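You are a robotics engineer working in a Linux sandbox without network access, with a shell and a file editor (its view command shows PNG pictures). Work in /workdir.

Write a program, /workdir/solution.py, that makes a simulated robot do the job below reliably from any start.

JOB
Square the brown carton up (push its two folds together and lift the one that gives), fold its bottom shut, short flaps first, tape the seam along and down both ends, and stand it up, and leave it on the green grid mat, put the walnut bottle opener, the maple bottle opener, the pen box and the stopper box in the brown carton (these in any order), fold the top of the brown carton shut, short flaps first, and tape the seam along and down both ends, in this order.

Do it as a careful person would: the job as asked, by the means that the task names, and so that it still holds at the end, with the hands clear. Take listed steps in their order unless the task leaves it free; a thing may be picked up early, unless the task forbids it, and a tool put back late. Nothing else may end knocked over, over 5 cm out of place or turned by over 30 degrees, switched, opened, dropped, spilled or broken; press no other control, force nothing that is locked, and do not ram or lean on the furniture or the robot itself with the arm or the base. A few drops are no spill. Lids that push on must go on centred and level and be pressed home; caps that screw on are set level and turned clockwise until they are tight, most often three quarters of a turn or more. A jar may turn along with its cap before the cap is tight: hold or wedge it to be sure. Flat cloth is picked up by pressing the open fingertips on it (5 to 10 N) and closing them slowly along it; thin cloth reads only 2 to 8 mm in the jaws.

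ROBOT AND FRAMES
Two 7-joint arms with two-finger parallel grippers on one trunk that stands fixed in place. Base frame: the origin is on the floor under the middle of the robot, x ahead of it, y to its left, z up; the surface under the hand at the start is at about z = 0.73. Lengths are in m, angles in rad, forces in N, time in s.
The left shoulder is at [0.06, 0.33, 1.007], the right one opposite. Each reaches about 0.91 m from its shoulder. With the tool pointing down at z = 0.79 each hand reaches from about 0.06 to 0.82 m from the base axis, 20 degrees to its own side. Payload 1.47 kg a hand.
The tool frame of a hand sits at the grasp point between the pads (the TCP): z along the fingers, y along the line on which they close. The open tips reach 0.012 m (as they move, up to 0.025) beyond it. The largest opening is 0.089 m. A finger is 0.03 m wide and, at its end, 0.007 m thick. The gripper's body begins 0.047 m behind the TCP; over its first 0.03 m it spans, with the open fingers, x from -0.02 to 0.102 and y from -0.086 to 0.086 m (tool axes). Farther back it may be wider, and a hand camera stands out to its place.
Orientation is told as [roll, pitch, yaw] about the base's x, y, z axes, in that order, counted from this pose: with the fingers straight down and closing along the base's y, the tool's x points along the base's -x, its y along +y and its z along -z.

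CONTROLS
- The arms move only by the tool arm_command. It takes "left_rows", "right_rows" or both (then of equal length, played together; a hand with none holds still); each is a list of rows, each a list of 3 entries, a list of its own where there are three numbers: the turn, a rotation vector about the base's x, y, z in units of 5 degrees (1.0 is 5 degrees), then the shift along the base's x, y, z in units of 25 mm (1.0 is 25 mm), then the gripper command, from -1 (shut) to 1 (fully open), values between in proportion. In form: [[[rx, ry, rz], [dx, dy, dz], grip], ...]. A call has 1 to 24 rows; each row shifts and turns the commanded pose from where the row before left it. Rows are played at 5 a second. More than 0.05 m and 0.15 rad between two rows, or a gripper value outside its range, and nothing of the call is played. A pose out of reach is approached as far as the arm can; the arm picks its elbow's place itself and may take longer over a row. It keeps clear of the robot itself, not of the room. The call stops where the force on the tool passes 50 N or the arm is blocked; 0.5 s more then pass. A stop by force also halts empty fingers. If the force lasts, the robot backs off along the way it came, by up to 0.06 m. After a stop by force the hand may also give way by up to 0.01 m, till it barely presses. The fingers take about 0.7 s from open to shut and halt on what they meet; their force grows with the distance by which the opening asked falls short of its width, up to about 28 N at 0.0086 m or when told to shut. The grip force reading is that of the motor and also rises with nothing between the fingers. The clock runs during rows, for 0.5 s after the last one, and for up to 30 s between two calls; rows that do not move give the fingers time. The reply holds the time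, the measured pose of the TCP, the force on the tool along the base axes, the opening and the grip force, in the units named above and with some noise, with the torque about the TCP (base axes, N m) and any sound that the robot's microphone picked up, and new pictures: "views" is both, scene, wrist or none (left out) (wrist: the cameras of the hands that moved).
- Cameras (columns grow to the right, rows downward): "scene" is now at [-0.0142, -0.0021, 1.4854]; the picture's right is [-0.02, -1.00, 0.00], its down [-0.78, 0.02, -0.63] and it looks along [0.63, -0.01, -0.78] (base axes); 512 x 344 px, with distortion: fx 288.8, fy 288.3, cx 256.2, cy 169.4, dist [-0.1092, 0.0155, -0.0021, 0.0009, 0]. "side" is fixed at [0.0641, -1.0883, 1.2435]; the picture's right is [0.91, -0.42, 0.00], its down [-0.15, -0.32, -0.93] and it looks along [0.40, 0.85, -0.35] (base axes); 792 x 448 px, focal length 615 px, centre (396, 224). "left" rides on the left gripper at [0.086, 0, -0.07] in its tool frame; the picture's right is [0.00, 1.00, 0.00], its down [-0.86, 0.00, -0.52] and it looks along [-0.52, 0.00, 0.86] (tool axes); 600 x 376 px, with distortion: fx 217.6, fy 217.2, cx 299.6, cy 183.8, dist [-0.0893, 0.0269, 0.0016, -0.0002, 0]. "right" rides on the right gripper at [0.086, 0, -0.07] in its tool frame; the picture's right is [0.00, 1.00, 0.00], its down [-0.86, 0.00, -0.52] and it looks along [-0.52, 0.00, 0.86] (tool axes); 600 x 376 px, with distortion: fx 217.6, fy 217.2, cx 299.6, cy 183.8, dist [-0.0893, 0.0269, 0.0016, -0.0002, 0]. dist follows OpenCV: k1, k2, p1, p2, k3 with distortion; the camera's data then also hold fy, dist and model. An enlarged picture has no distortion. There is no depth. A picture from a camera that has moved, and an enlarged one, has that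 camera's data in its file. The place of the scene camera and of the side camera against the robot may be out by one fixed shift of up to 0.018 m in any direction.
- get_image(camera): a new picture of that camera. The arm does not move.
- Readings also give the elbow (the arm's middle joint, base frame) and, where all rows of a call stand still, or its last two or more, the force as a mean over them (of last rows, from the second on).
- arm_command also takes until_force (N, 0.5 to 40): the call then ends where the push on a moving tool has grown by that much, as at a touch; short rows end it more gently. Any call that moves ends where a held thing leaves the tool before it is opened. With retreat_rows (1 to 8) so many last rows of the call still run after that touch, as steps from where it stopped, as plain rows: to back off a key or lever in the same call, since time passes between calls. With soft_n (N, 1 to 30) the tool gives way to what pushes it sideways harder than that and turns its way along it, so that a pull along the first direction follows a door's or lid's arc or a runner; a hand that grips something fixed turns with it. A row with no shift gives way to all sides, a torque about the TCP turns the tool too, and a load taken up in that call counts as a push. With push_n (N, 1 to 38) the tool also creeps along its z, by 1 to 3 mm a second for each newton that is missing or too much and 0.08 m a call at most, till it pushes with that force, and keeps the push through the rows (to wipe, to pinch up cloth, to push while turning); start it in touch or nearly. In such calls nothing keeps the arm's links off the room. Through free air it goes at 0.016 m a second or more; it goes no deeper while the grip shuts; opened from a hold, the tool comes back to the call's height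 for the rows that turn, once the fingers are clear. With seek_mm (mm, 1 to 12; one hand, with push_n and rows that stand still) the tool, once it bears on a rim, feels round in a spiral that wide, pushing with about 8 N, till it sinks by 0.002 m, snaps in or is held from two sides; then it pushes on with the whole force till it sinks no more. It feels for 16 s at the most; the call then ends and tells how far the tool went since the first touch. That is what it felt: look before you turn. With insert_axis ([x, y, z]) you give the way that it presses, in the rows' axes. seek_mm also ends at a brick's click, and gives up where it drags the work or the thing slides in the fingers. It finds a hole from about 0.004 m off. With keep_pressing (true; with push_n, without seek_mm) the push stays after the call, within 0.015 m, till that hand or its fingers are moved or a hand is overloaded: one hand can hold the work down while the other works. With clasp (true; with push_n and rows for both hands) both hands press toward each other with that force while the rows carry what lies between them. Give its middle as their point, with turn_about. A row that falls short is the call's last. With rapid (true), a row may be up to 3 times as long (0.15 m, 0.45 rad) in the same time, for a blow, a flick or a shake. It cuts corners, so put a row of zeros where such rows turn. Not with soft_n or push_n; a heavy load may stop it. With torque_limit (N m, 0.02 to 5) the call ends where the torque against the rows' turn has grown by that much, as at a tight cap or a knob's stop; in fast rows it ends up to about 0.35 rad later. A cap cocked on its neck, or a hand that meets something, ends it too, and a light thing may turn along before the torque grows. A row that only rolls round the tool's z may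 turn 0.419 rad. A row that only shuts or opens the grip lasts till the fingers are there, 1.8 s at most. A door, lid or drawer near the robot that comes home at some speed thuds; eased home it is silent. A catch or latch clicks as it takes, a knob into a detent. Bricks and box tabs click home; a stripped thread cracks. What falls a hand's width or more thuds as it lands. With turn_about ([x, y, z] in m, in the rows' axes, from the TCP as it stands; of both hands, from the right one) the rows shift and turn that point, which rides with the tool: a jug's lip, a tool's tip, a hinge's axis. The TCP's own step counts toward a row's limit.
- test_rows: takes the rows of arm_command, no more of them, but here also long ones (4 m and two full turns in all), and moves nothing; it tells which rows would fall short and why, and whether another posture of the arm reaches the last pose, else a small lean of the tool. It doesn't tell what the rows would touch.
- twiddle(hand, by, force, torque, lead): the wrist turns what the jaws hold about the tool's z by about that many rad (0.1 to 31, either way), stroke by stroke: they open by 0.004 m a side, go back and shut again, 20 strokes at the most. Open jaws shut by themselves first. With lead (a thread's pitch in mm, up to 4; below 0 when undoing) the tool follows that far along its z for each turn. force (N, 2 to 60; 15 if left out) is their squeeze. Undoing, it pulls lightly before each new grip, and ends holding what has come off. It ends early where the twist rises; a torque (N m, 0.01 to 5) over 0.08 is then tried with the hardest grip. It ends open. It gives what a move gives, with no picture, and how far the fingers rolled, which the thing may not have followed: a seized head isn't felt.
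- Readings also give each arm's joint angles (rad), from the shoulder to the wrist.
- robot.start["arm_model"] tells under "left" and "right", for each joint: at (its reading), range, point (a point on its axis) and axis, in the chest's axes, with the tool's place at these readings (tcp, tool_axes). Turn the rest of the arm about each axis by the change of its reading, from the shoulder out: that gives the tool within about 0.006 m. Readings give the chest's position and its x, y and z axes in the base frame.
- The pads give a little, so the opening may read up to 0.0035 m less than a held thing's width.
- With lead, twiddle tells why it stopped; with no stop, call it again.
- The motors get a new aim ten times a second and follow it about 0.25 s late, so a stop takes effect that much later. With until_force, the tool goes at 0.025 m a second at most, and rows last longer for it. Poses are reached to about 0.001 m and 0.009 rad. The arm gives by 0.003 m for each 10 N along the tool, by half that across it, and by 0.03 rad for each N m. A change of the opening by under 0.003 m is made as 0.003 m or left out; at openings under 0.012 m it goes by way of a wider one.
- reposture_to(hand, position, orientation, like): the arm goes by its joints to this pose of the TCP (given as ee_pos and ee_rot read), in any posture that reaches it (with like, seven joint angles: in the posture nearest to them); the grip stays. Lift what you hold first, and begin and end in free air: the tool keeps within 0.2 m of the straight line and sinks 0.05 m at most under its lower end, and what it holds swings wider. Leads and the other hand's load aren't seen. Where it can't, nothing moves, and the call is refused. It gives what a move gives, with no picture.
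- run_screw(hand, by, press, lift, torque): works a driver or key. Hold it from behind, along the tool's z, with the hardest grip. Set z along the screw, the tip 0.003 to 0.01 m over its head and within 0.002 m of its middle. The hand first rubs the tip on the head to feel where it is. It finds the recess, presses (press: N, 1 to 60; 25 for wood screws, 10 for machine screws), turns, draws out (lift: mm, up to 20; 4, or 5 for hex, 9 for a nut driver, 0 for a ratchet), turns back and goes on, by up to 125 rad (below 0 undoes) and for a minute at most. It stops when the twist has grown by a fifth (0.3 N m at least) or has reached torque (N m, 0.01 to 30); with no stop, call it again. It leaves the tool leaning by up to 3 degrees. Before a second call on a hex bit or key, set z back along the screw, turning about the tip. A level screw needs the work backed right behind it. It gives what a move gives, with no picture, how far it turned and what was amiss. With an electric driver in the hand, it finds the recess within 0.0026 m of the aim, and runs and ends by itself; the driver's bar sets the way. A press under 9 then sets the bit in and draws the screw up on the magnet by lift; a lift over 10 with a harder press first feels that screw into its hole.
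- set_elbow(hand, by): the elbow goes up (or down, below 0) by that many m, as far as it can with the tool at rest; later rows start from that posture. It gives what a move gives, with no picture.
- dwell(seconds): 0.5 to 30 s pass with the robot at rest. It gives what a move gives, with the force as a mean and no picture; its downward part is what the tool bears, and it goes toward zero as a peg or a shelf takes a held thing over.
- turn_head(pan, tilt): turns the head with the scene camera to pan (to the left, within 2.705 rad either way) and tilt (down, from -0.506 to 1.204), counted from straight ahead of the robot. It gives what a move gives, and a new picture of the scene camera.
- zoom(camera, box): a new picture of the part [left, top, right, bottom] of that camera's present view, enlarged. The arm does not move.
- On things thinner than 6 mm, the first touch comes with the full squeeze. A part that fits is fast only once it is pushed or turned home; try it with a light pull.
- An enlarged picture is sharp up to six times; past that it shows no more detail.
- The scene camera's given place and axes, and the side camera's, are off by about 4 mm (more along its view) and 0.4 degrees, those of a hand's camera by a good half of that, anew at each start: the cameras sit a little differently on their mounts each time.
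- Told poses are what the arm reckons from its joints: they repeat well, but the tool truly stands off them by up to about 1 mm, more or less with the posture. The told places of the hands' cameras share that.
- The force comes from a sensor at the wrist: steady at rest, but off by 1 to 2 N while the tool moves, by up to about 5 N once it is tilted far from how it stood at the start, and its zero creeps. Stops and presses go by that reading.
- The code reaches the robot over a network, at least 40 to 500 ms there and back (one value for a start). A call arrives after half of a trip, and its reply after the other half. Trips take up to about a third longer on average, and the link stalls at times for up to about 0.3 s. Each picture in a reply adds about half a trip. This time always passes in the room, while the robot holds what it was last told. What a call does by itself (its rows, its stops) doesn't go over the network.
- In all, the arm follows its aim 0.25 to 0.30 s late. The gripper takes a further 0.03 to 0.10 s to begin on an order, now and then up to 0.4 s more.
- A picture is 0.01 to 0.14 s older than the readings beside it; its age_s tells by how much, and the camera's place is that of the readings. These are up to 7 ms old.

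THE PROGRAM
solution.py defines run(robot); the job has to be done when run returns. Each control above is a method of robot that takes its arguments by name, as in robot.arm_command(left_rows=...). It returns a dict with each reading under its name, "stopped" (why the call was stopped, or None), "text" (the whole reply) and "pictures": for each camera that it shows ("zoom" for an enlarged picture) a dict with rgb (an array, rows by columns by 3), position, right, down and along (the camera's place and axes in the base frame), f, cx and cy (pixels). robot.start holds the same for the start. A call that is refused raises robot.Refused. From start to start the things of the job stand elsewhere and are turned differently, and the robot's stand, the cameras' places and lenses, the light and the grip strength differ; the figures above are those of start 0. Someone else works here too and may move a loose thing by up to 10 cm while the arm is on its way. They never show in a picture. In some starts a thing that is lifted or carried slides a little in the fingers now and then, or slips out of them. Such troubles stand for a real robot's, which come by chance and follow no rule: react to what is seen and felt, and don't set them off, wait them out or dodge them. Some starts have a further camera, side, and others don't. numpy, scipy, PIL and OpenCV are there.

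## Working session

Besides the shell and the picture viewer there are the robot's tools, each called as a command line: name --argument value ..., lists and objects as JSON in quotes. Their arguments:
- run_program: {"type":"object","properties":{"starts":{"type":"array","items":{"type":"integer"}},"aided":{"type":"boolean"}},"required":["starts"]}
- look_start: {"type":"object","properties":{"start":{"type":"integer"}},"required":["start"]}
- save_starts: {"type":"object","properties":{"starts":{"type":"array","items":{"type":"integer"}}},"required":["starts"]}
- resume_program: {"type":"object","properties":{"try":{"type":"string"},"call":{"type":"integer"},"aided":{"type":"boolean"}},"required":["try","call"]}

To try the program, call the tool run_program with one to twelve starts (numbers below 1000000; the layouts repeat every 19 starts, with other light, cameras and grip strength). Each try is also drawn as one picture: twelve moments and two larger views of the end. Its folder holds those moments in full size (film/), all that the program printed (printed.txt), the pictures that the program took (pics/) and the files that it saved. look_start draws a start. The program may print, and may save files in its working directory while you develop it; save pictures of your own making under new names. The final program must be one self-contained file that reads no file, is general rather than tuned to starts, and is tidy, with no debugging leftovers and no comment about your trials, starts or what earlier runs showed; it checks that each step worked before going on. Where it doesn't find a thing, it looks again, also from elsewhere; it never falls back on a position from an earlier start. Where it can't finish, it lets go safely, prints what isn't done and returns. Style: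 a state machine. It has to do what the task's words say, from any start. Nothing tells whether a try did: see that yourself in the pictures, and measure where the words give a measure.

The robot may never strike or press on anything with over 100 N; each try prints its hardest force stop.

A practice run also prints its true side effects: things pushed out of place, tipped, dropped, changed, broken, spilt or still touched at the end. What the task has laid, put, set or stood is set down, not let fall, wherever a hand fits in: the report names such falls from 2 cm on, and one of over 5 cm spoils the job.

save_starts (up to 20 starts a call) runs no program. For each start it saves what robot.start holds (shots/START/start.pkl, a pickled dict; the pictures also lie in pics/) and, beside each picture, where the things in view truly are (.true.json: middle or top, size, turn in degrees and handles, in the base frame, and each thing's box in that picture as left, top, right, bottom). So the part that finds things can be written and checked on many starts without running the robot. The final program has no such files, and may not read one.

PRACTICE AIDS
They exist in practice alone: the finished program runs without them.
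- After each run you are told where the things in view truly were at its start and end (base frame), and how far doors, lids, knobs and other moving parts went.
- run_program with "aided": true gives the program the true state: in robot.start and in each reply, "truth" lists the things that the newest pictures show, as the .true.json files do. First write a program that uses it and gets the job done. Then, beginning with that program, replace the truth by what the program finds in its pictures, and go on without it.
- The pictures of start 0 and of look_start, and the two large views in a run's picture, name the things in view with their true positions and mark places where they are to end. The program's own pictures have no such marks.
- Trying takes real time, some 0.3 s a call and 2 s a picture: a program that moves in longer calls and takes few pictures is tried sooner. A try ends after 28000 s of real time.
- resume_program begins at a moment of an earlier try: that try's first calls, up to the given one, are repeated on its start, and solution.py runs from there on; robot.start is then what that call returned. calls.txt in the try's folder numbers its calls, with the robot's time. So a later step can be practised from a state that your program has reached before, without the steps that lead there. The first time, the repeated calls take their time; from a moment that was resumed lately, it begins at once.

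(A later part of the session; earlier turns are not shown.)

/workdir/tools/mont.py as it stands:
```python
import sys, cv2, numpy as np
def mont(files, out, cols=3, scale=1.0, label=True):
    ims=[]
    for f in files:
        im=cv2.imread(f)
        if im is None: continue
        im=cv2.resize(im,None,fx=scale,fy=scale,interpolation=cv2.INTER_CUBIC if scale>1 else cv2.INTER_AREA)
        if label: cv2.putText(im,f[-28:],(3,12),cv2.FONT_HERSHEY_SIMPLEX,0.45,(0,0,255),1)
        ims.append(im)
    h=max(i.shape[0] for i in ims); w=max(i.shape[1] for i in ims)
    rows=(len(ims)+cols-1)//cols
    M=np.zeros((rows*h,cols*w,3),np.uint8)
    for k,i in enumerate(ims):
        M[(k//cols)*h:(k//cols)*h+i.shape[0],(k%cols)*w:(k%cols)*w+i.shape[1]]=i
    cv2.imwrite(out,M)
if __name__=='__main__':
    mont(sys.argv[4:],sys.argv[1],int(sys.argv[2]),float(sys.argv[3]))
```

View /workdir/tmp/m1.png

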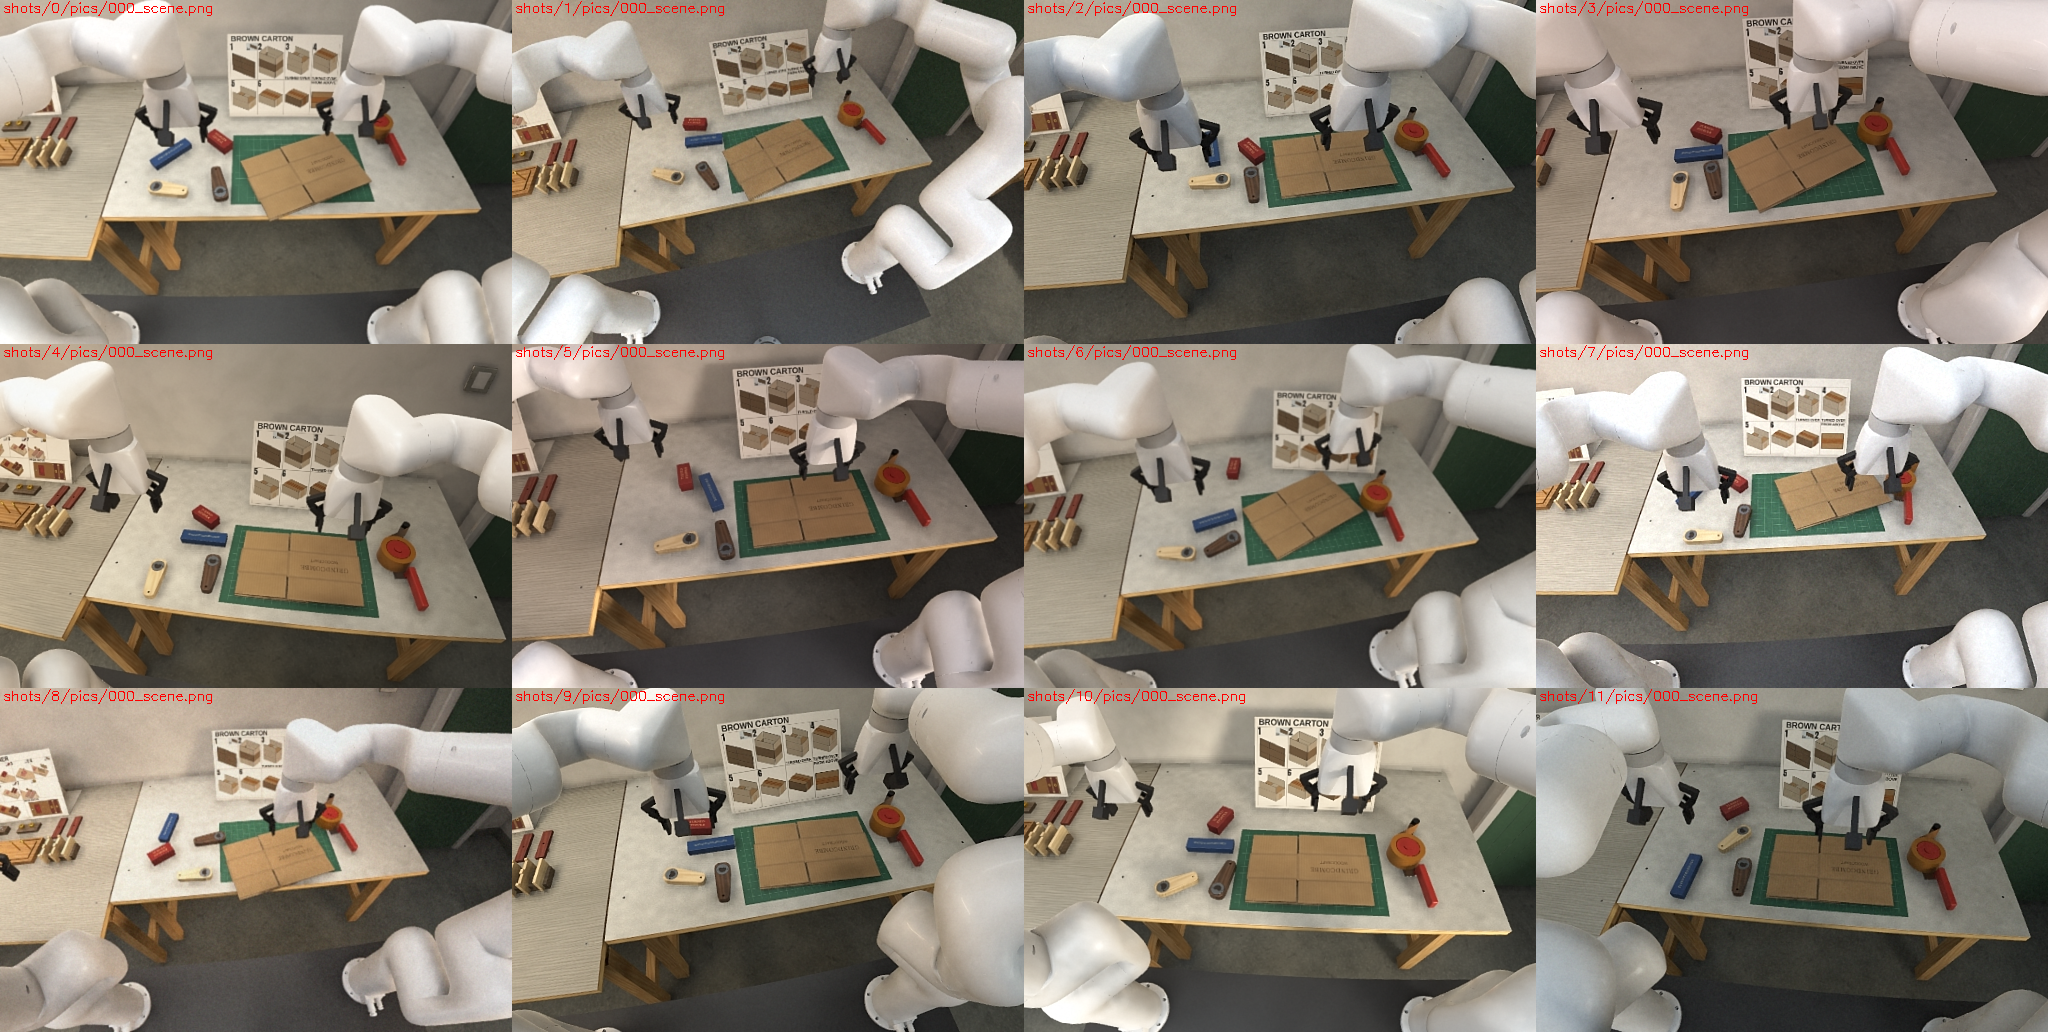

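```bash
cd /workdir; cat > solution.py <<'E'
import numpy as np, json, time
from PIL import Image
def run(robot):
    print(dir(robot))
    print(json.dumps(robot.start.get('truth'),default=str))
    def z(cam,box,name):
        r=robot.zoom(camera=cam,box=box)
        p=r['pictures']['zoom']
        print(name,{k:(v if k!='rgb' else v.shape) for k,v in p.items()})
        Image.fromarray(p['rgb']).save(name+'.png')
        return r
    r=robot.arm_command(left_rows=[[[0,0,0],[-0.5,1.0,0],1]]*6,right_rows=[[[0,0,0],[-0.5,-1.5,0],1]]*6,views='both')
    print(r['text'])
    print(json.dumps(r.get('truth'),default=str))
    z('scene',[220,20,350,130],'card')
    z('scene',[350,90,450,190],'gun')
    z('scene',[220,120,390,230],'carton')
    z('side',[480,100,720,310],'card_side')
    z('side',[500,250,780,420],'gun_side')
    z('side',[300,220,580,360],'carton_side')
    z('right',[150,50,450,280],'gun_wrist')
    z('side',[250,0,650,250],'hand_side')
E
```

```text
(no output)
```

run_program --starts '[0]' --aided true

```text
start 0: the program ran to its end; ended at 8 s after 9 calls; force stops 0; side effects: none; picture: runs/002_start0/film.png
truly, at the start (base frame, m): brown carton middle [0.532, -0.108, 0.732], turned -69.0 degrees; green grid mat top [0.588, -0.16, 0.73], turned -90.0 degrees; walnut bottle opener middle [0.511, 0.105, 0.741], turned 102.0 degrees; brown carton inside top [0.493, -0.123, 0.808], turned -69.0 degrees; maple bottle opener middle [0.489, 0.262, 0.741], turned -11.0 degrees; pen box middle [0.639, 0.276, 0.743], turned 44.0 degrees; stopper box middle [0.688, 0.111, 0.749], turned 45.0 degrees; brown carton back bottom flap middle [0.506, -0.279, 0.741], turned to 0.0 degrees (shut 90.0, open 0.0); brown carton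 right bottom flap middle [0.522, -0.31, 0.734], turned to -0.0 degrees (shut 90.0, open 0.0); brown carton back wall middle [0.586, -0.247, 0.741], turned to 178.0 degrees (shut 90.0, open 0.0); brown carton front bottom flap middle [0.452, -0.139, 0.732], turned to 0.0 degrees (shut 90.0, open 0.0); brown carton left bottom flap middle [0.443, -0.105, 0.738], turned to 0.0 degrees (shut 90.0, open 0.0); brown carton right wall middle [0.599, -0.28, 0.734], turned to 2.0 degrees (shut 90.0, open 0.0); brown carton left wall middle [0.52, -0.075, 0.738], turned to 2.0 degrees (shut 90.0, open 0.0); brown carton back top flap middle [0.667, -0.216, 0.741], turned to 0.0 degrees (shut 90.0, open 0.0); brown carton right top flap middle [0.676, -0.25, 0.734], turned to -0.0 degrees (shut 90.0, open 0.0)
truly, at the end (base frame, m): brown carton middle [0.532, -0.108, 0.732], turned -69.0 degrees; green grid mat top [0.588, -0.16, 0.73], turned -90.0 degrees; walnut bottle opener middle [0.511, 0.105, 0.741], turned 102.0 degrees; brown carton inside top [0.493, -0.123, 0.808], turned -69.0 degrees; maple bottle opener middle [0.489, 0.262, 0.741], turned -11.0 degrees; pen box middle [0.639, 0.276, 0.743], turned 44.0 degrees; stopper box middle [0.688, 0.111, 0.749], turned 45.0 degrees; brown carton right bottom flap middle [0.522, -0.31, 0.734], turned to -0.0 degrees (shut 90.0, open 0.0); brown carton back bottom flap middle [0.506, -0.279, 0.741], turned to 0.0 degrees (shut 90.0, open 0.0); brown carton right wall middle [0.599, -0.28, 0.734], turned to 2.0 degrees (shut 90.0, open 0.0); brown carton back wall middle [0.586, -0.247, 0.741], turned to 178.0 degrees (shut 90.0, open 0.0); red tape gun middle [0.721, -0.486, 0.759], turned 3.0 degrees; brown carton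 front bottom flap middle [0.452, -0.139, 0.732], turned to 0.0 degrees (shut 90.0, open 0.0); brown carton right top flap middle [0.676, -0.25, 0.734], turned to -0.0 degrees (shut 90.0, open 0.0); brown carton back top flap middle [0.667, -0.216, 0.741], turned to 0.0 degrees (shut 90.0, open 0.0); brown carton left bottom flap middle [0.443, -0.105, 0.738], turned to 0.0 degrees (shut 90.0, open 0.0)
truly, parts that move: brown carton back bottom flap turns from 90 (shut) to 0 (open) degrees: 0 at the start, 0 to 0 on the way, 0 at the end; brown carton right bottom flap turns from 90 (shut) to 0 (open) degrees: -0 at the start, -0 to -0 on the way, -0 at the end; brown carton back wall turns from 90 (shut) to 0 (open) degrees: 178 at the start, 178 to 178 on the way, 178 at the end; brown carton front bottom flap turns from 90 (shut) to 0 (open) degrees: 0 at the start, 0 to 0 on the way, 0 at the end; brown carton left bottom flap turns from 90 (shut) to 0 (open) degrees: 0 at the start, 0 to 0 on the way, 0 at the end; brown carton right wall turns from 90 (shut) to 0 (open) degrees: 2 at the start, 2 to 2 on the way, 2 at the end; brown carton left wall turns from 90 (shut) to 0 (open) degrees: 2 at the start, 2 to 2 on the way, 2 at the end; brown carton back top flap turns from 90 (shut) to 0 (open) degrees: 0 at the start, 0 to 0 on the way, 0 at the end
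 "turns", "axis": [-0.36, 0.93, 0.0], "pivot": [0.631, -0.23, 0.741], "now": 0.0, "shut_open": [90.0, 0.0]}, {"name": "brown carton left bottom flap", "centre": [0.443, -0.105, 0.738], "handles": [[0.424, -0.138, 0.739]], "moves": "turns", "axis": [0.36, -0.93, 0.03], "pivot": [0.478, -0.091, 0.738], "now": 0.0, "shut_open": [90.0, 0.0]}]
card {'position': array([-0.0142, -0.0021,  1.4854]), 'right': array([-0.0235, -0.9997,  0.    ]), 'down': array([-0.7799,  0.0184, -0.6256]), 'along': array([ 0.6254, -0.0147, -0.7801]), 'f': 861.4, 'cx': 166.3, 'cy': 463.5, 'age_s': 0.041, 'rgb': (346, 512, 3)}
gun {'position': array([-0.0142, -0.0021,  1.4854]), 'right': array([-0.0235, -0.9997,  0.    ]), 'down': array([-0.7799,  0.0184, -0.6256]), 'along': array([ 0.6254, -0.0147, -0.7801]), 'f': 942.4, 'cx': -233.9, 'cy': 273.7, 'age_s': 0.022, 'rgb': (346, 512, 3)}
carton {'position': array([-0.0142, -0.0021,  1.4854]), 'right': array([-0.0235, -0.9997,  0.    ]), 'down': array([-0.7799,  0.0184, -0.6256]), 'along': array([ 0.6254, -0.0147, -0.7801]), 'f': 848.6, 'cx': 107.3, 'cy': 155.0, 'age_s': 0.036, 'rgb': (346, 512, 3)}
card_side {'position': array([ 0.0641, -1.0883,  1.2435]), 'right': array([ 0.9059, -0.4234,  0.    ]), 'down': array([-0.1502, -0.3214, -0.9349]), 'along': array([ 0.3959,  0.847 , -0.3548]), 'f': 1312.9, 'cx': -39.2, 'cy': 264.5, 'age_s': 0.048, 'rgb': (448, 792, 3)}
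gun_side {'position': array([ 0.0641, -1.0883,  1.2435]), 'right': array([ 0.9059, -0.4234,  0.    ]), 'down': array([-0.1502, -0.3214, -0.9349]), 'along': array([ 0.3959,  0.847 , -0.3548]), 'f': 1621.9, 'cx': -247.0, 'cy': -68.5, 'age_s': 0.042, 'rgb': (448, 792, 3)}
carton_side {'position': array([ 0.0641, -1.0883,  1.2435]), 'right': array([ 0.9059, -0.4234,  0.    ]), 'down': array([-0.1502, -0.3214, -0.9349]), 'along': array([ 0.3959,  0.847 , -0.3548]), 'f': 1740.8, 'cx': 271.5, 'cy': 37.3, 'age_s': 0.046, 'rgb': (448, 792, 3)}
gun_wrist {'position': array([ 0.3202, -0.4592,  1.0744]), 'right': array([-2.e-04,  1.e+00, -2.e-04]), 'down': array([8.556e-01, 2.000e-04, 5.176e-01]), 'along': array([ 5.176e-01, -2.000e-04, -8.556e-01]), 'f': 334.7, 'cx': 299.1, 'cy': 220.8, 'age_s': 0.023, 'rgb': (377, 600, 3)}
hand_side {'position': array([ 0.0641, -1.0883,  1.2435]), 'right': array([ 0.9059, -0.4234,  0.    ]), 'down': array([-0.1502, -0.3214, -0.9349]), 'along': array([ 0.3959,  0.847 , -0.3548]), 'f': 1102.9, 'cx': 299.2, 'cy': 401.4, 'age_s': 0.061, 'rgb': (448, 792, 3)}
```

```bash
cd /workdir; ls -R runs | head -80; cat runs/002_start0/calls.txt; head -c 9000 runs/002_start0/printed.txt
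```

```text
runs:
002_start0

runs/002_start0:
calls.txt
card.png
card_side.png
carton.png
carton_side.png
film
film.png
gun.png
gun_side.png
gun_wrist.png
hand_side.png
pics
printed.txt
solution.py

runs/002_start0/film:
00_0s.png
01_0s.png
02_2s.png
03_2s.png
04_2s.png
05_2s.png
06_7s.png
07_7s.png
08_7s.png
09_7s.png
10_8s.png
11_8s.png

runs/002_start0/pics:
000_left.json
000_left.png
000_right.json
000_right.png
000_scene.json
000_scene.png
000_side.json
000_side.png
001_left.json
001_left.png
001_right.json
001_right.png
001_scene.json
001_scene.png
002_zoom.json
002_zoom.png
003_zoom.json
003_zoom.png
004_zoom.json
004_zoom.png
005_zoom.json
005_zoom.png
006_zoom.json
006_zoom.png
007_zoom.json
007_zoom.png
008_zoom.json
008_zoom.png
010_zoom.json
010_zoom.png
1 1.9 s arm_command
2 2.9 s zoom
3 3.5 s zoom
4 4.2 s zoom
5 4.8 s zoom
6 5.5 s zoom
7 6.2 s zoom
8 7.0 s zoom
9 7.7 s zoom
['Refused', '__class__', '__delattr__', '__dict__', '__dir__', '__doc__', '__eq__', '__firstlineno__', '__format__', '__ge__', '__getattr__', '__getattribute__', '__getstate__', '__gt__', '__hash__', '__init__', '__init_subclass__', '__le__', '__lt__', '__module__', '__ne__', '__new__', '__reduce__', '__reduce_ex__', '__repr__', '__setattr__', '__sizeof__', '__static_attributes__', '__str__', '__subclasshook__', '__weakref__', '_answer', '_n', 'start']
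[{"name": "brown carton", "centre": [0.532, -0.108, 0.732], "size": [0.22, 0.096, 0.004], "yaw": -69.0, "tilt": 0, "foot_top_z": [0.73, 0.733]}, {"name": "green grid mat", "top": [0.588, -0.16, 0.73], "size": [0.45, 0.3], "yaw": -90.0}, {"name": "walnut bottle opener", "centre": [0.511, 0.105, 0.741], "size": [0.048, 0.128, 0.022], "yaw": 102.0, "tilt": 0, "foot_top_z": [0.73, 0.752]}, {"name": "brown carton inside", "top": [0.493, -0.123, 0.808], "size": [0.208, 0.138], "yaw": -69.0}, {"name": "maple bottle opener", "centre": [0.489, 0.262, 0.741], "size": [0.048, 0.128, 0.022], "yaw": -11.0, "tilt": 0, "foot_top_z": [0.73, 0.752]}, {"name": "pen box", "centre": [0.639, 0.276, 0.743], "size": [0.04, 0.15, 0.026], "yaw": 44.0, "tilt": 0, "foot_top_z": [0.73, 0.756]}, {"name": "stopper box", "centre": [0.688, 0.111, 0.749], "size": [0.095, 0.044, 0.038], "yaw": 45.0, "tilt": 0, "foot_top_z": [0.73, 0.768]}, {"name": "brown carton back bottom flap", "centre": [0.506, -0.279, 0.741], "handles": [[0.491, -0.323, 0.741]], "moves": "turns", "axis": [0.36, -0.93, 0.0], "pivot": [0.541, -0.265, 0.741], "now": 0.0, "shut_open": [90.0, 0.0]}, {"name": "brown carton right bottom flap", "centre": [0.522, -0.31, 0.734], "handles": [[0.486, -0.298, 0.734]], "moves": "turns", "axis": [-0.36, 0.93, -0.03], "pivot": [0.558, -0.296, 0.734], "now": -0.0, "shut_open": [90.0, 0.0]}, {"name": "brown carton back wall", "centre": [0.586, -0.247, 0.741], "moves": "turns", "axis": [-0.93, -0.36, 0.0], "pivot": [0.626, -0.35, 0.739], "now": 178.0, "shut_open": [90.0, 0.0]}, {"name": "brown carton front bottom flap", "centre": [0.452, -0.139, 0.732], "handles": [[0.411, -0.116, 0.732]], "moves": "turns", "axis": [-0.36, 0.93, 0.0], "pivot": [0.487, -0.125, 0.732], "now": 0.0, "shut_open": [90.0, 0.0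]}, {"name": "brown carton left bottom flap", "centre": [0.443, -0.105, 0.738], "handles": [[0.424, -0.138, 0.739]], "moves": "turns", "axis": [0.36, -0.93, 0.03], "pivot": [0.478, -0.091, 0.738], "now": 0.0, "shut_open": [90.0, 0.0]}, {"name": "brown carton right wall", "centre": [0.599, -0.28, 0.734], "moves": "turns", "axis": [-0.93, -0.36, 0.0], "pivot": [0.572, -0.21, 0.733], "now": 2.0, "shut_open": [90.0, 0.0]}, {"name": "brown carton left wall", "centre": [0.52, -0.075, 0.738], "moves": "turns", "axis": [-0.93, -0.36, 0.0], "pivot": [0.547, -0.145, 0.739], "now": 2.0, "shut_open": [90.0, 0.0]}, {"name": "brown carton back top flap", "centre": [0.667, -0.216, 0.741], "handles": [[0.695, -0.206, 0.741]], "moves": "turns", "axis": [-0.36, 0.93, 0.0], "pivot": [0.631, -0.23, 0.741], "now": 0.0, "shut_open": [90.0, 0.0]}, {"name": "brown carton right top flap", "centre": [0.676, -0.25, 0.734], "handles": [[0.704, -0.24, 0.734]], "moves": "turns", "axis": [0.36, -0.93, 0.03], "pivot": [0.64, -0.264, 0.734], "now": -0.0, "shut_open": [90.0, 0.0]}]
clock: 1.9
left_ee_pos: [0.3614, 0.3044, 1.0307]
left_ee_rot: [-0.002, -0.002, 0.0]
left_ft_force: [-0.3, 0.5, 0.2]
left_ft_torque: [-0.05, -0.05, 0.0]
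left_gripper_width: 0.0889
left_gripper_force: 0.1
left_joint angles: [0.548, -0.66, -0.349, 2.396, -0.215, 1.377, -2.834]
left_elbow: [-0.0512, 0.4179, 1.2692]
right_ee_pos: [0.4047, -0.459, 1.0046]
right_ee_rot: [0.002, -0.002, 0.0]
right_ft_force: [0.0, 0.1, 0.1]
right_ft_torque: [0.0, 0.0, 0.0]
right_gripper_width: 0.0889
right_gripper_force: 0.0
right_joint angles: [0.946, -0.819, -0.981, 2.248, -0.656, 1.457, -2.906]
right_elbow: [-0.018, -0.513, 1.228]
left joints allow a turn about the tool's z of: [1.396, -6.283]
right joints allow a turn about the tool's z of: [6.283, -0.698]
chest position: [0.0001, 0.0, 1.007]
chest axes: [[1.0, -0.0001, 0.0], [0.0001, 1.0, -0.0001], [0.0, 0.0001, 1.0]]
head pan, tilt: [-0.023, 0.895]
[{"name": "brown carton", "centre": [0.532, -0.108, 0.732], "size": [0.22, 0.096, 0.004], "yaw": -69.0, "tilt": 0, "foot_top_z": [0.73, 0.733]}, {"name": "green grid mat", "top": [0.588, -0.16, 0.73], "size": [0.45, 0.3], "yaw": -90.0}, {"name": "walnut bottle opener", "centre": [0.511, 0.105, 0.741], "size": [0.048, 0.128, 0.022], "yaw": 102.0, "tilt": 0, "foot_top_z": [0.73, 0.752]}, {"name": "brown carton inside", "top": [0.493, -0.123, 0.808], "size": [0.208, 0.138], "yaw": -69.0}, {"name": "maple bottle opener", "centre": [0.489, 0.262, 0.741], "size": [0.048, 0.128, 0.022], "yaw": -11.0, "tilt": 0, "foot_top_z": [0.73, 0.752]}, {"name": "pen box", "centre": [0.639, 0.276, 0.743], "size": [0.04, 0.15, 0.026], "yaw": 44.0, "tilt": 0, "foot_top_z": [0.73, 0.756]}, {"name": "stopper box", "centre": [0.688, 0.111, 0.749], "size": [0.095, 0.044, 0.038], "yaw": 45.0, "tilt": 0, "foot_top_z": [0.73, 0.768]}, {"name": "brown carton right bottom flap", "centre": [0.522, -0.31, 0.734], "handles": [[0.486, -0.298, 0.734]], "moves": "turns", "axis": [-0.36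, 0.93, -0.03], "pivot": [0.558, -0.296, 0.734], "now": -0.0, "shut_open": [90.0, 0.0]}, {"name": "brown carton back bottom flap", "centre": [0.506, -0.279, 0.741], "handles": [[0.491, -0.323, 0.741]], "moves": "turns", "axis": [0.36, -0.93, 0.0], "pivot": [0.541, -0.265, 0.741], "now": 0.0, "shut_open": [90.0, 0.0]}, {"name": "brown carton right wall", "centre": [0.599, -0.28, 0.734], "moves": "turns", "axis": [-0.93, -0.36, 0.0], "pivot": [0.572, -0.21, 0.733], "now": 2.0, "shut_open": [90.0, 0.0]}, {"name": "brown carton back wall", "centre": [0.586, -0.247, 0.741], "moves": "turns", "axis": [-0.93, -0.36, 0.0], "pivot": [0.626, -0.35, 0.739], "now": 178.0, "shut_open": [90.0, 0.0]}, {"name": "red tape gun", "centre": [0.721, -0.486, 0.759], "size": [0.307, 0.125, 0.058], "yaw": 3.0, "tilt": 0, "foot_top_z": [0.73, 0.788], "handles": [[0.628, -0.508, 0.759]]}, {"name": "brown carton front bottom flap", "centre": [0.452, -0.139, 0.732], "handles": [[0.411, -0.116, 0.732]], "moves": "turns", "axis": [-0.36, 0.93, 0.0], "pivot": [0.487, -0.125, 0.732], "now": 0.0, "shut_open": [90.0, 0.0]}, {"name": "brown carton right top flap", "centre": [0.676, -0.25, 0.734], "handles": [[0.704, -0.24, 0.734]], "moves": "turns", "axis": [0.36, -0.93, 0.03], "pivot": [0.64, -0.264, 0.734], "now": -0.0, "shut_open": [90.0, 0.0]}, {"name": "brown carton back top flap", "centre": [0.667, -0.216, 0.741], "handles": [[0.695, -0.206, 0.741]], "moves": "turns", "axis": [-0.36, 0.93, 0.0], "pivot": [0.631, -0.23, 0.741], "now": 0.0, "shut_open": [90.0, 0.0]}, {"name": "brown carton left bottom flap", "centre": [0.443, -0.105, 0.738], "handles": [[0.424, -0.138, 0.739]], "moves": "turns", "axis": [0.36, -0.93, 0.03], "pivot": [0.478, -0.091, 0.738], "now": 0.0, "shut_open": [90.0, 0.0]}]
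card {'position': array([-0.0142, -0.0021,  1.4854]), 'right': array([-0.0235, -0.9997,  0.    ]), 'down': array([-0.7799,  0.0184, -0.6256]), 'along': array([ 0.6254, -0.0147, -0.7801]), 'f': 861.4, 'cx': 166.3, 'cy': 463.5, 'age_s': 0.041, 'rgb': (346, 512, 3)}
gun {'position': array([-0.0142, -0.0021,  1.4854]), 'right': array([-0.0235, -0.9997,  0.    ]), 'down': array([-0.7799,  0.0184, -0.6256]), 'along': array([ 0.6254, -0.0147, -0.7801]), 'f': 942.4, 'cx': -233.9, 'cy': 273.7, 'age_s': 0.022, 'rgb': (346, 512, 3)}
carton {'position': array([-0.0142, -0.0021,  1.4854]), 'right': array([-0.0235, -0.9997,  0.    ]), 'down': array([-0.7799,  0.0184, -0.6256]), 'along': array([ 0.6254, -0.0147, -0.7801]), 'f': 848.6, 'cx': 107.3, 'cy': 155.0, 'age_s': 0.036, 'rgb': (346, 512, 3)}
card_side {'position': array([ 0.0641, -1.0883,  1.2435]), 'right': array([ 0.9059, -0.4234,  0.    ]), 'down': array([-0.1502, -0.3214, -0.9349]), 'along': array([ 0.3959,  0.847 , -0.3548]), 'f': 1312.9, 'cx': -39.2, 'cy': 264.5, 'age_s': 0.048, 'rgb': (448, 792, 3)}
gun_side {'position': array([ 0.0641, -1.0883,  1.2435]), 'right': array([ 0.9059, -0.4234,  0.    ]), 'down': array([-0.1502, -0.3214, -0.9349]), 'along': array([ 0.3959,  0.847 , -0.3548]), 'f': 1621.9, 'cx': -247.0, 'cy': -68.5, 'age_s': 0.042, 'rgb': (448, 792, 3)}
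carton_side {'position': array([ 0.0641, -1.0883,  1.2435]), 'right': array([ 0.9059, -0.4234,  0.    ]), 'down': array([-0.1502, -0.3214, -0.9349]), 'along': array([ 0.3959,  0.847 , -0.3548]), 'f': 1740.8, 'cx': 271.5, 'cy': 37.3, 'age_s': 0.046, 'rgb': (448, 792, 3)}
gun_wrist {'position': array([ 0.3202, -0.4592,  1.0744]), 'right': array([-2.e-04,  1.e+00, -2.e-04]), 'down': array([8.556e-01, 2.000e-04, 5.176e-01]), 'along': array([ 5.176e-01, -2.000e-04, -8.556e-01]), 'f': 334.7, 'cx': 299.1, 'cy': 220.8, 'age_s': 0.023, 'rgb': (377, 600, 3)}
hand_side {'position': array([ 0.06
```

View /workdir/runs/002_start0/card_side.png

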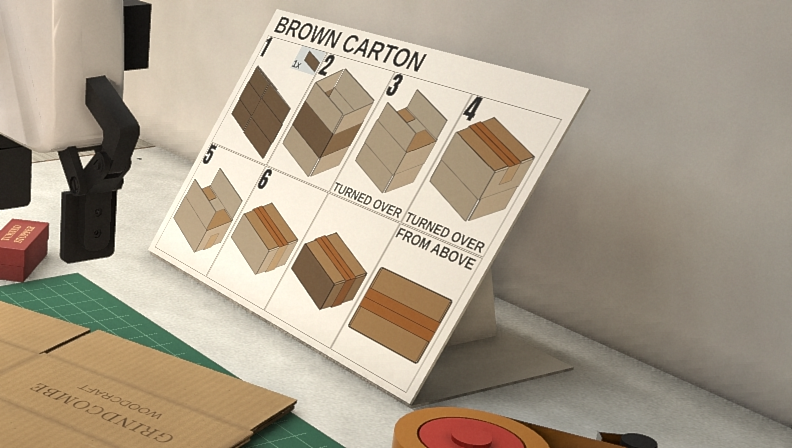

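View /workdir/runs/002_start0/card.png

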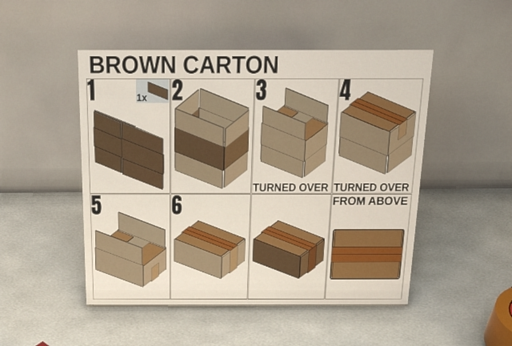

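```bash
cd /workdir; R=runs/002_start0; python3 tools/mont.py tmp/m1.png 2 1 $R/gun.png $R/gun_side.png $R/carton.png $R/carton_side.png $R/gun_wrist.png $R/hand_side.png; python3 -c "
import cv2
for f in ['film.png','film/00_0s.png']: print(cv2.imread('$R/'+f).shape)"
```

```text
(1000, 1280, 3)
(400, 640, 3)
```

View /workdir/tmp/m1.png

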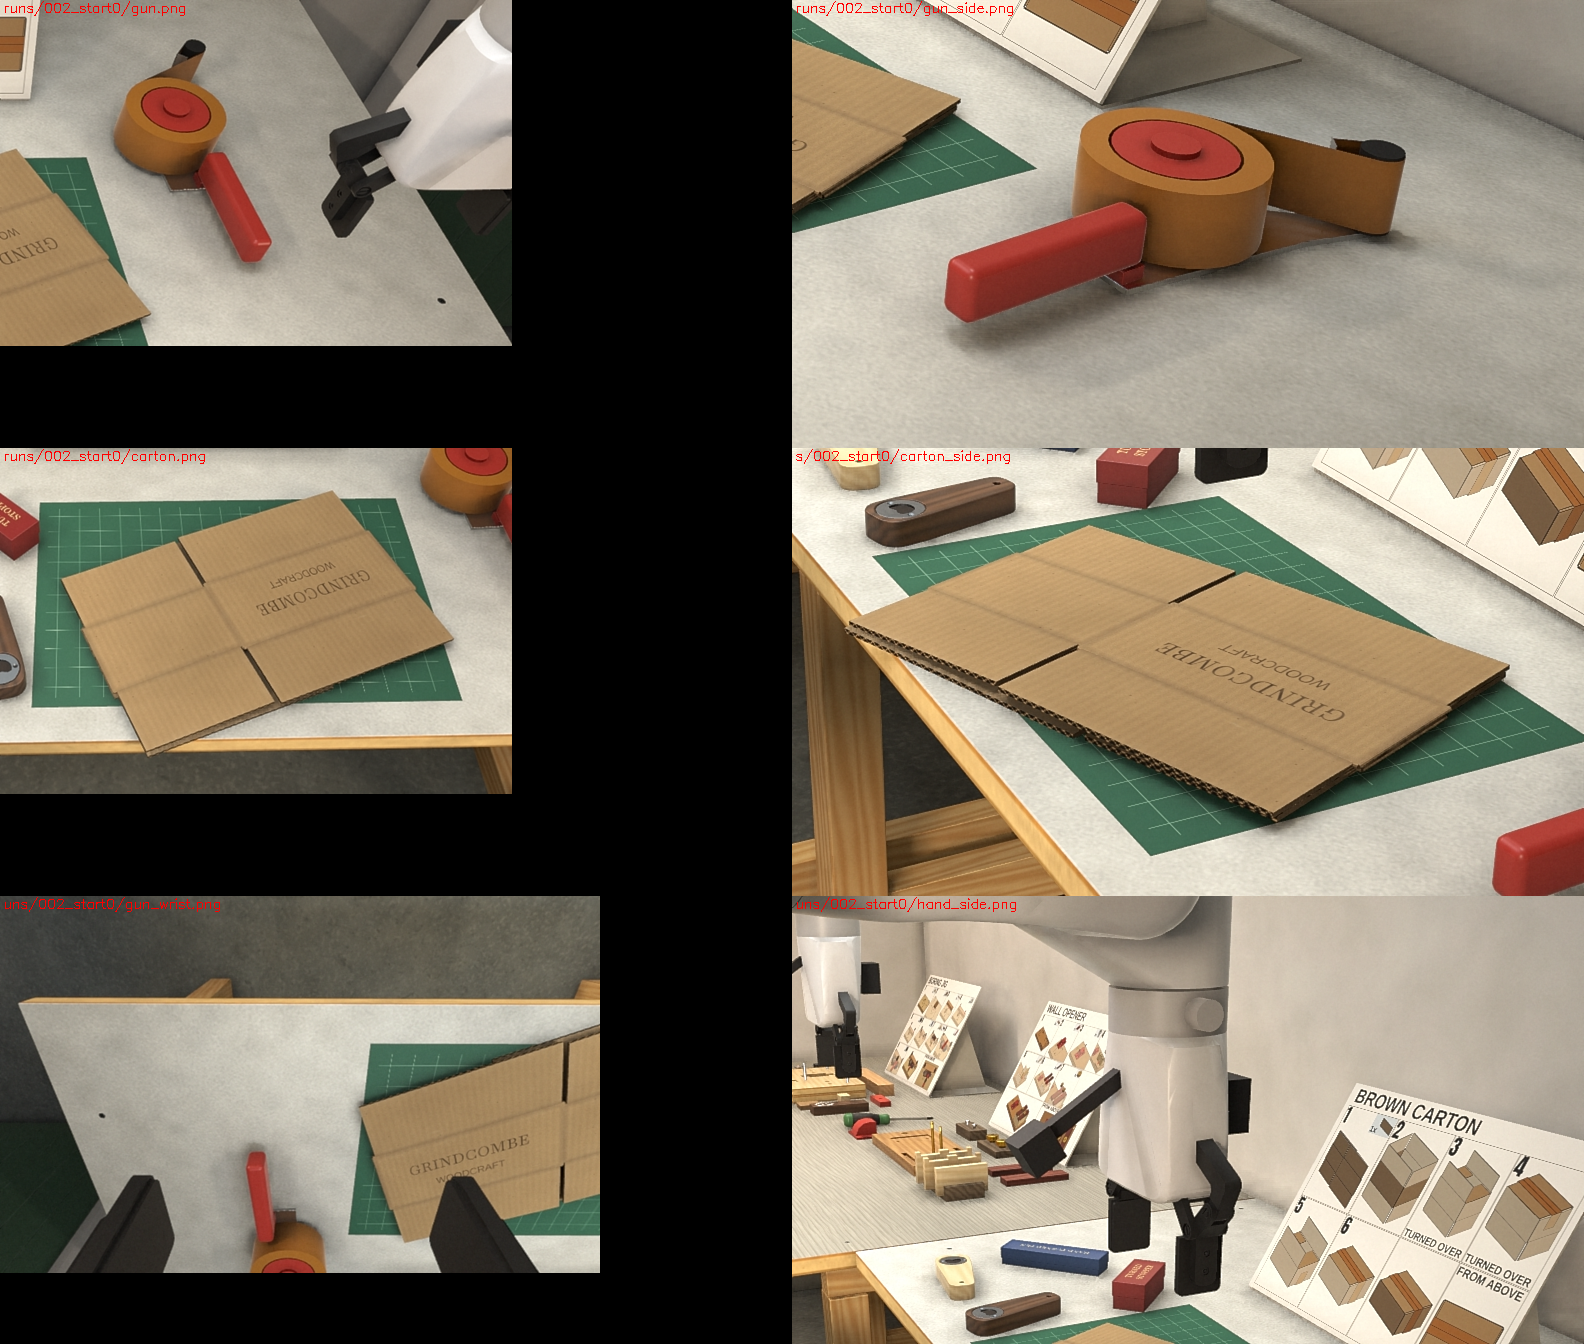

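View /workdir/runs/002_start0/film.png

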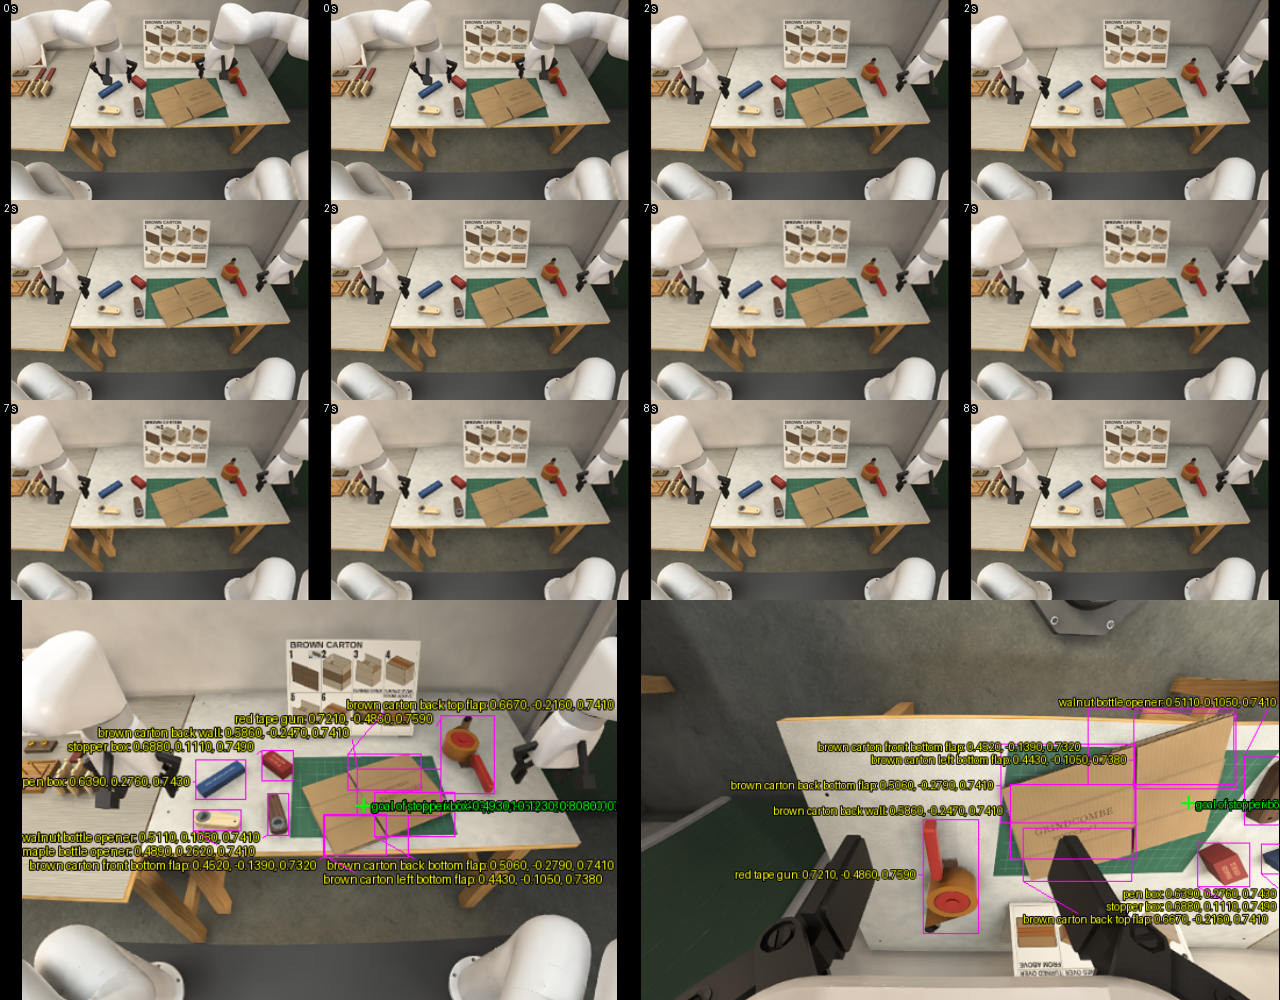

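```bash
cd /workdir; cat > lib.py <<'E'
import numpy as np, json, time, cv2
from scipy.spatial.transform import Rotation as Rot
from PIL import Image
R0=np.diag([-1.,1.,-1.])
D=np.pi/180
def A(*a): return np.array(a,float)
def unit(v): v=np.asarray(v,float); return v/np.linalg.norm(v)
def rv(v): return Rot.from_rotvec(np.asarray(v,float)).as_matrix()
def Rx(a): return rv([a*D,0,0])
def Ry(a): return rv([0,a*D,0])
def Rz(a): return rv([0,0,a*D])
def rpy2R(r): return Rot.from_euler('xyz',r).as_matrix()@R0
def R2rpy(R): return Rot.from_matrix(R@R0.T).as_euler('xyz')
def frame(z,x):
    z=unit(z); x=np.asarray(x,float); x=unit(x-z*(x@z)); return np.column_stack([x,np.cross(z,x),z])
def g_of(w): return float(np.clip(w/0.089*2-1,-1,1))
np.set_printoptions(precision=4,suppress=True,linewidth=200)
class Bot:
    def __init__(s,robot):
        s.r=robot; s.last=robot.start; s.truth={}; s.n=0
        s.cmd={}; s.grip={}
        s.note(robot.start)
        for h in('left','right'):
            s.cmd[h]=s.pose(h); 
            w=s.last[h+'_gripper_width']; s.grip[h]=-1 if s.last[h+'_gripper_force']>8 else g_of(w)
    def note(s,r):
        if 'left_ee_pos' in r: s.last=r
        for t in r.get('truth') or []: s.truth[t['name']]=t
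        return r
    def pose(s,h): return np.array(s.last[h+'_ee_pos']),rpy2R(s.last[h+'_ee_rot'])
    def F(s,h): return np.array(s.last[h+'_ft_force'])
    def st(s,tag=''):
        r=s.last; o=f"[{r['clock']:.1f}] {tag}"
        for h in('left','right'):
            o+=f" | {h[0]} {np.array(r[h+'_ee_pos'])} F{r[h+'_ft_force']} w{r[h+'_gripper_width']:.4f}"
        if r.get('stopped'): o+=' STOP '+str(r['stopped'])
        ex=[l for l in r['text'].split('\n') if not l.startswith(('clock','left_','right_','chest','head','left joints','right joints'))]
        print(o,*ex)
    def path(s,h,wps,v=0.04,w=0.12):
        p,R=s.cmd[h]; g=s.grip[h]; out=[]
        for wp in wps:
            p1=p if wp[0] is None else np.array(wp[0],float); R1=R if len(wp)<2 or wp[1] is None else wp[1]
            g1=g if len(wp)<3 or wp[2] is None else wp[2]
            d=Rot.from_matrix(R1@R.T).as_rotvec()
            n=max(1,int(np.ceil(max(np.linalg.norm(p1-p)/v,np.linalg.norm(d)/w)-1e-6)))
            if len(wp)>3: n=max(n,wp[3])
            for i in range(1,n+1): out.append((p+(p1-p)*i/n,rv(d*i/n)@R,g1))
            p,R,g=p1,R1,g1
        return out
    def rows(s,h,pts):
        p,R=s.cmd[h]; rows=[]
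        for p1,R1,g in pts:
            rows.append([(Rot.from_matrix(R1@R.T).as_rotvec()/(5*D)).tolist(),((p1-p)/0.025).tolist(),float(g)]); p,R=p1,R1
        return rows
    def go(s,left=None,right=None,v=0.04,w=0.12,tag=None,sync=True,**kw):
        P={h:s.path(h,x,v,w) for h,x in(('left',left),('right',right)) if x is not None}
        n=max(len(x) for x in P.values())
        for h in P: P[h]+= [P[h][-1]]*(n-len(P[h]))
        for i in range(0,n,24):
            a={h+'_rows':s.rows(h,P[h][i:i+24]) for h in P}
            k=dict(kw)
            if i+24<n: k.pop('views',None)
            r=s.note(s.r.arm_command(**a,**k)); s.n+=1
            for h in P:
                e=P[h][i:i+24][-1]; s.grip[h]=e[2]
                if r['stopped'] or 'push_n' in kw or 'soft_n' in kw: s.cmd[h]=s.pose(h)
                else:
                    s.cmd[h]=(e[0],e[1])
                    err=np.linalg.norm(s.pose(h)[0]-e[0])
                    if err>0.003: print('   off',h,s.pose(h)[0]-e[0])
                    if sync: s.cmd[h]=s.pose(h)
            if r['stopped']: break
        if tag is not None or r['stopped']: s.st(tag or '')
        return r
    def repo(s,h,p,R,like=None):
        k={} if like is None else dict(like=list(map(float,like)))
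        r=s.note(s.r.reposture_to(hand=h,position=list(map(float,p)),orientation=R2rpy(R).tolist(),**k)); s.cmd[h]=s.pose(h); return r
    def pic(s,cam,name=None):
        r=s.note(s.r.get_image(camera=cam)); p=r['pictures'][cam]
        if name: save(p,name)
        return p
    def zoom(s,cam,box,name=None):
        r=s.note(s.r.zoom(camera=cam,box=[int(b) for b in box])); p=r['pictures']['zoom']
        if name: save(p,name)
        return p
    def zat(s,cam,pt,rad,name):
        c=s.cams[cam]; u=proj(c,pt); d=(np.array(pt)-c['position'])@c['along']; k=c['f']*rad/d
        H,W=c['rgb'].shape[:2]
        return s.zoom(cam,[max(0,u[0]-k*W/H),max(0,u[1]-k),min(W,u[0]+k*W/H),min(H,u[1]+k)],name)
    def angles(s):
        return {n.replace('brown carton ',''):t['now'] for n,t in s.truth.items() if 'now' in t}
def save(p,name):
    Image.fromarray(p['rgb']).save(name+'.png')
    json.dump({k:(np.asarray(v).tolist()) for k,v in p.items() if k!='rgb'},open(name+'.json','w'))
def load(name):
    p={k:(np.array(v) if isinstance(v,list) else v) for k,v in json.load(open(name+'.json')).items()}
    p['rgb']=np.array(Image.open(name+'.png').convert('RGB')); return p
def proj(c,P):
    d=np.asarray(P,float)-c['position']; z=d@c['along']; x=d@c['right']/z; y=d@c['down']/z
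    if c.get('dist') is not None:
        k1,k2,p1,p2,k3=c['dist']; r2=x*x+y*y; k=1+k1*r2+k2*r2*r2+k3*r2**3
        x,y=x*k+2*p1*x*y+p2*(r2+2*x*x),y*k+p1*(r2+2*y*y)+2*p2*x*y
    return np.stack([c['f']*x+c['cx'],c.get('fy',c['f'])*y+c['cy']],-1)
def ray(c,uv):
    uv=np.asarray(uv,float); xd=(uv[...,0]-c['cx'])/c['f']; yd=(uv[...,1]-c['cy'])/c.get('fy',c['f']); x,y=xd,yd
    if c.get('dist') is not None:
        k1,k2,p1,p2,k3=c['dist']
        for _ in range(20):
            r2=x*x+y*y; k=1+k1*r2+k2*r2*r2+k3*r2**3
            x,y=(xd-2*p1*x*y-p2*(r2+2*x*x))/k,(yd-p1*(r2+2*y*y)-2*p2*x*y)/k
    return x[...,None]*c['right']+y[...,None]*c['down']+c['along']
def onz(c,uv,z):
    d=ray(c,uv); return c['position']+d*((z-c['position'][2])/d[...,2])[...,None]
E
cat > solution.py <<'E'
import sys; sys.path.insert(0,'/workdir')
from lib import *
def run(robot):
    b=Bot(robot); b.cams=robot.start['pictures']
    print(b.truth.get('red tape gun'))
    # camera looking straight down
    def look(h,campos,along,down,name,box=None):
        along=unit(along); down=unit(down-along*(np.dot(down,along))); right=np.cross(down,along)
        C=np.column_stack([right,down,along]); Ct=np.column_stack([[0,1,0],[-0.8556,0,-0.5176],[-0.5176,0,0.8556]])
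        R=Rot.from_matrix(C@Ct.T).as_matrix(); p=campos-R@A(0.086,0,-0.07)
        b.go(**{h:[(p,R)]},tag=name)
        b.pic(h,name)
        if box: b.zoom(h,box,name+'z')
    g=A(0.512,-0.373,0.759)
    look('right',g+A(0,0,0.30),A(0,0,-1),A(1,0,0),'top',[150,60,450,300])
    look('right',g+A(0.13,0.0,0.20),A(0,0,-1),A(1,0,0),'top2',[240,140,360,230])
    look('right',g+A(0.10,0.15,0.16),A(0,-0.7,-0.7),A(1,0,0),'l1',[220,130,380,250])
    look('right',g+A(0.10,-0.15,0.16),A(0,0.7,-0.7),A(1,0,0),'r1',[220,130,380,250])
    b.go(right=[(A(0.45,-0.45,0.95),R0)])
    b.zat('side',A(0.45,-0.45,1.0),0.1,'g_open')
    b.go(right=[(None,None,-1,5)],tag='shut')
    b.zat('side',A(0.45,-0.45,1.0),0.1,'g_shut')
    b.go(right=[(None,Rz(-100)@R0)],tag='turn')
    b.zat('side',A(0.45,-0.45,1.0),0.1,'g_shut2')
    b.go(right=[(None,None,0,5)],tag='half')
    b.zat('side',A(0.45,-0.45,1.0),0.1,'g_half2')
    b.go(right=[(None,None,1,5)],tag='open')
    b.zat('side',A(0.45,-0.45,1.0),0.1,'g_open2')
    print(b.last['text'])
E
```

```text
(no output)
```

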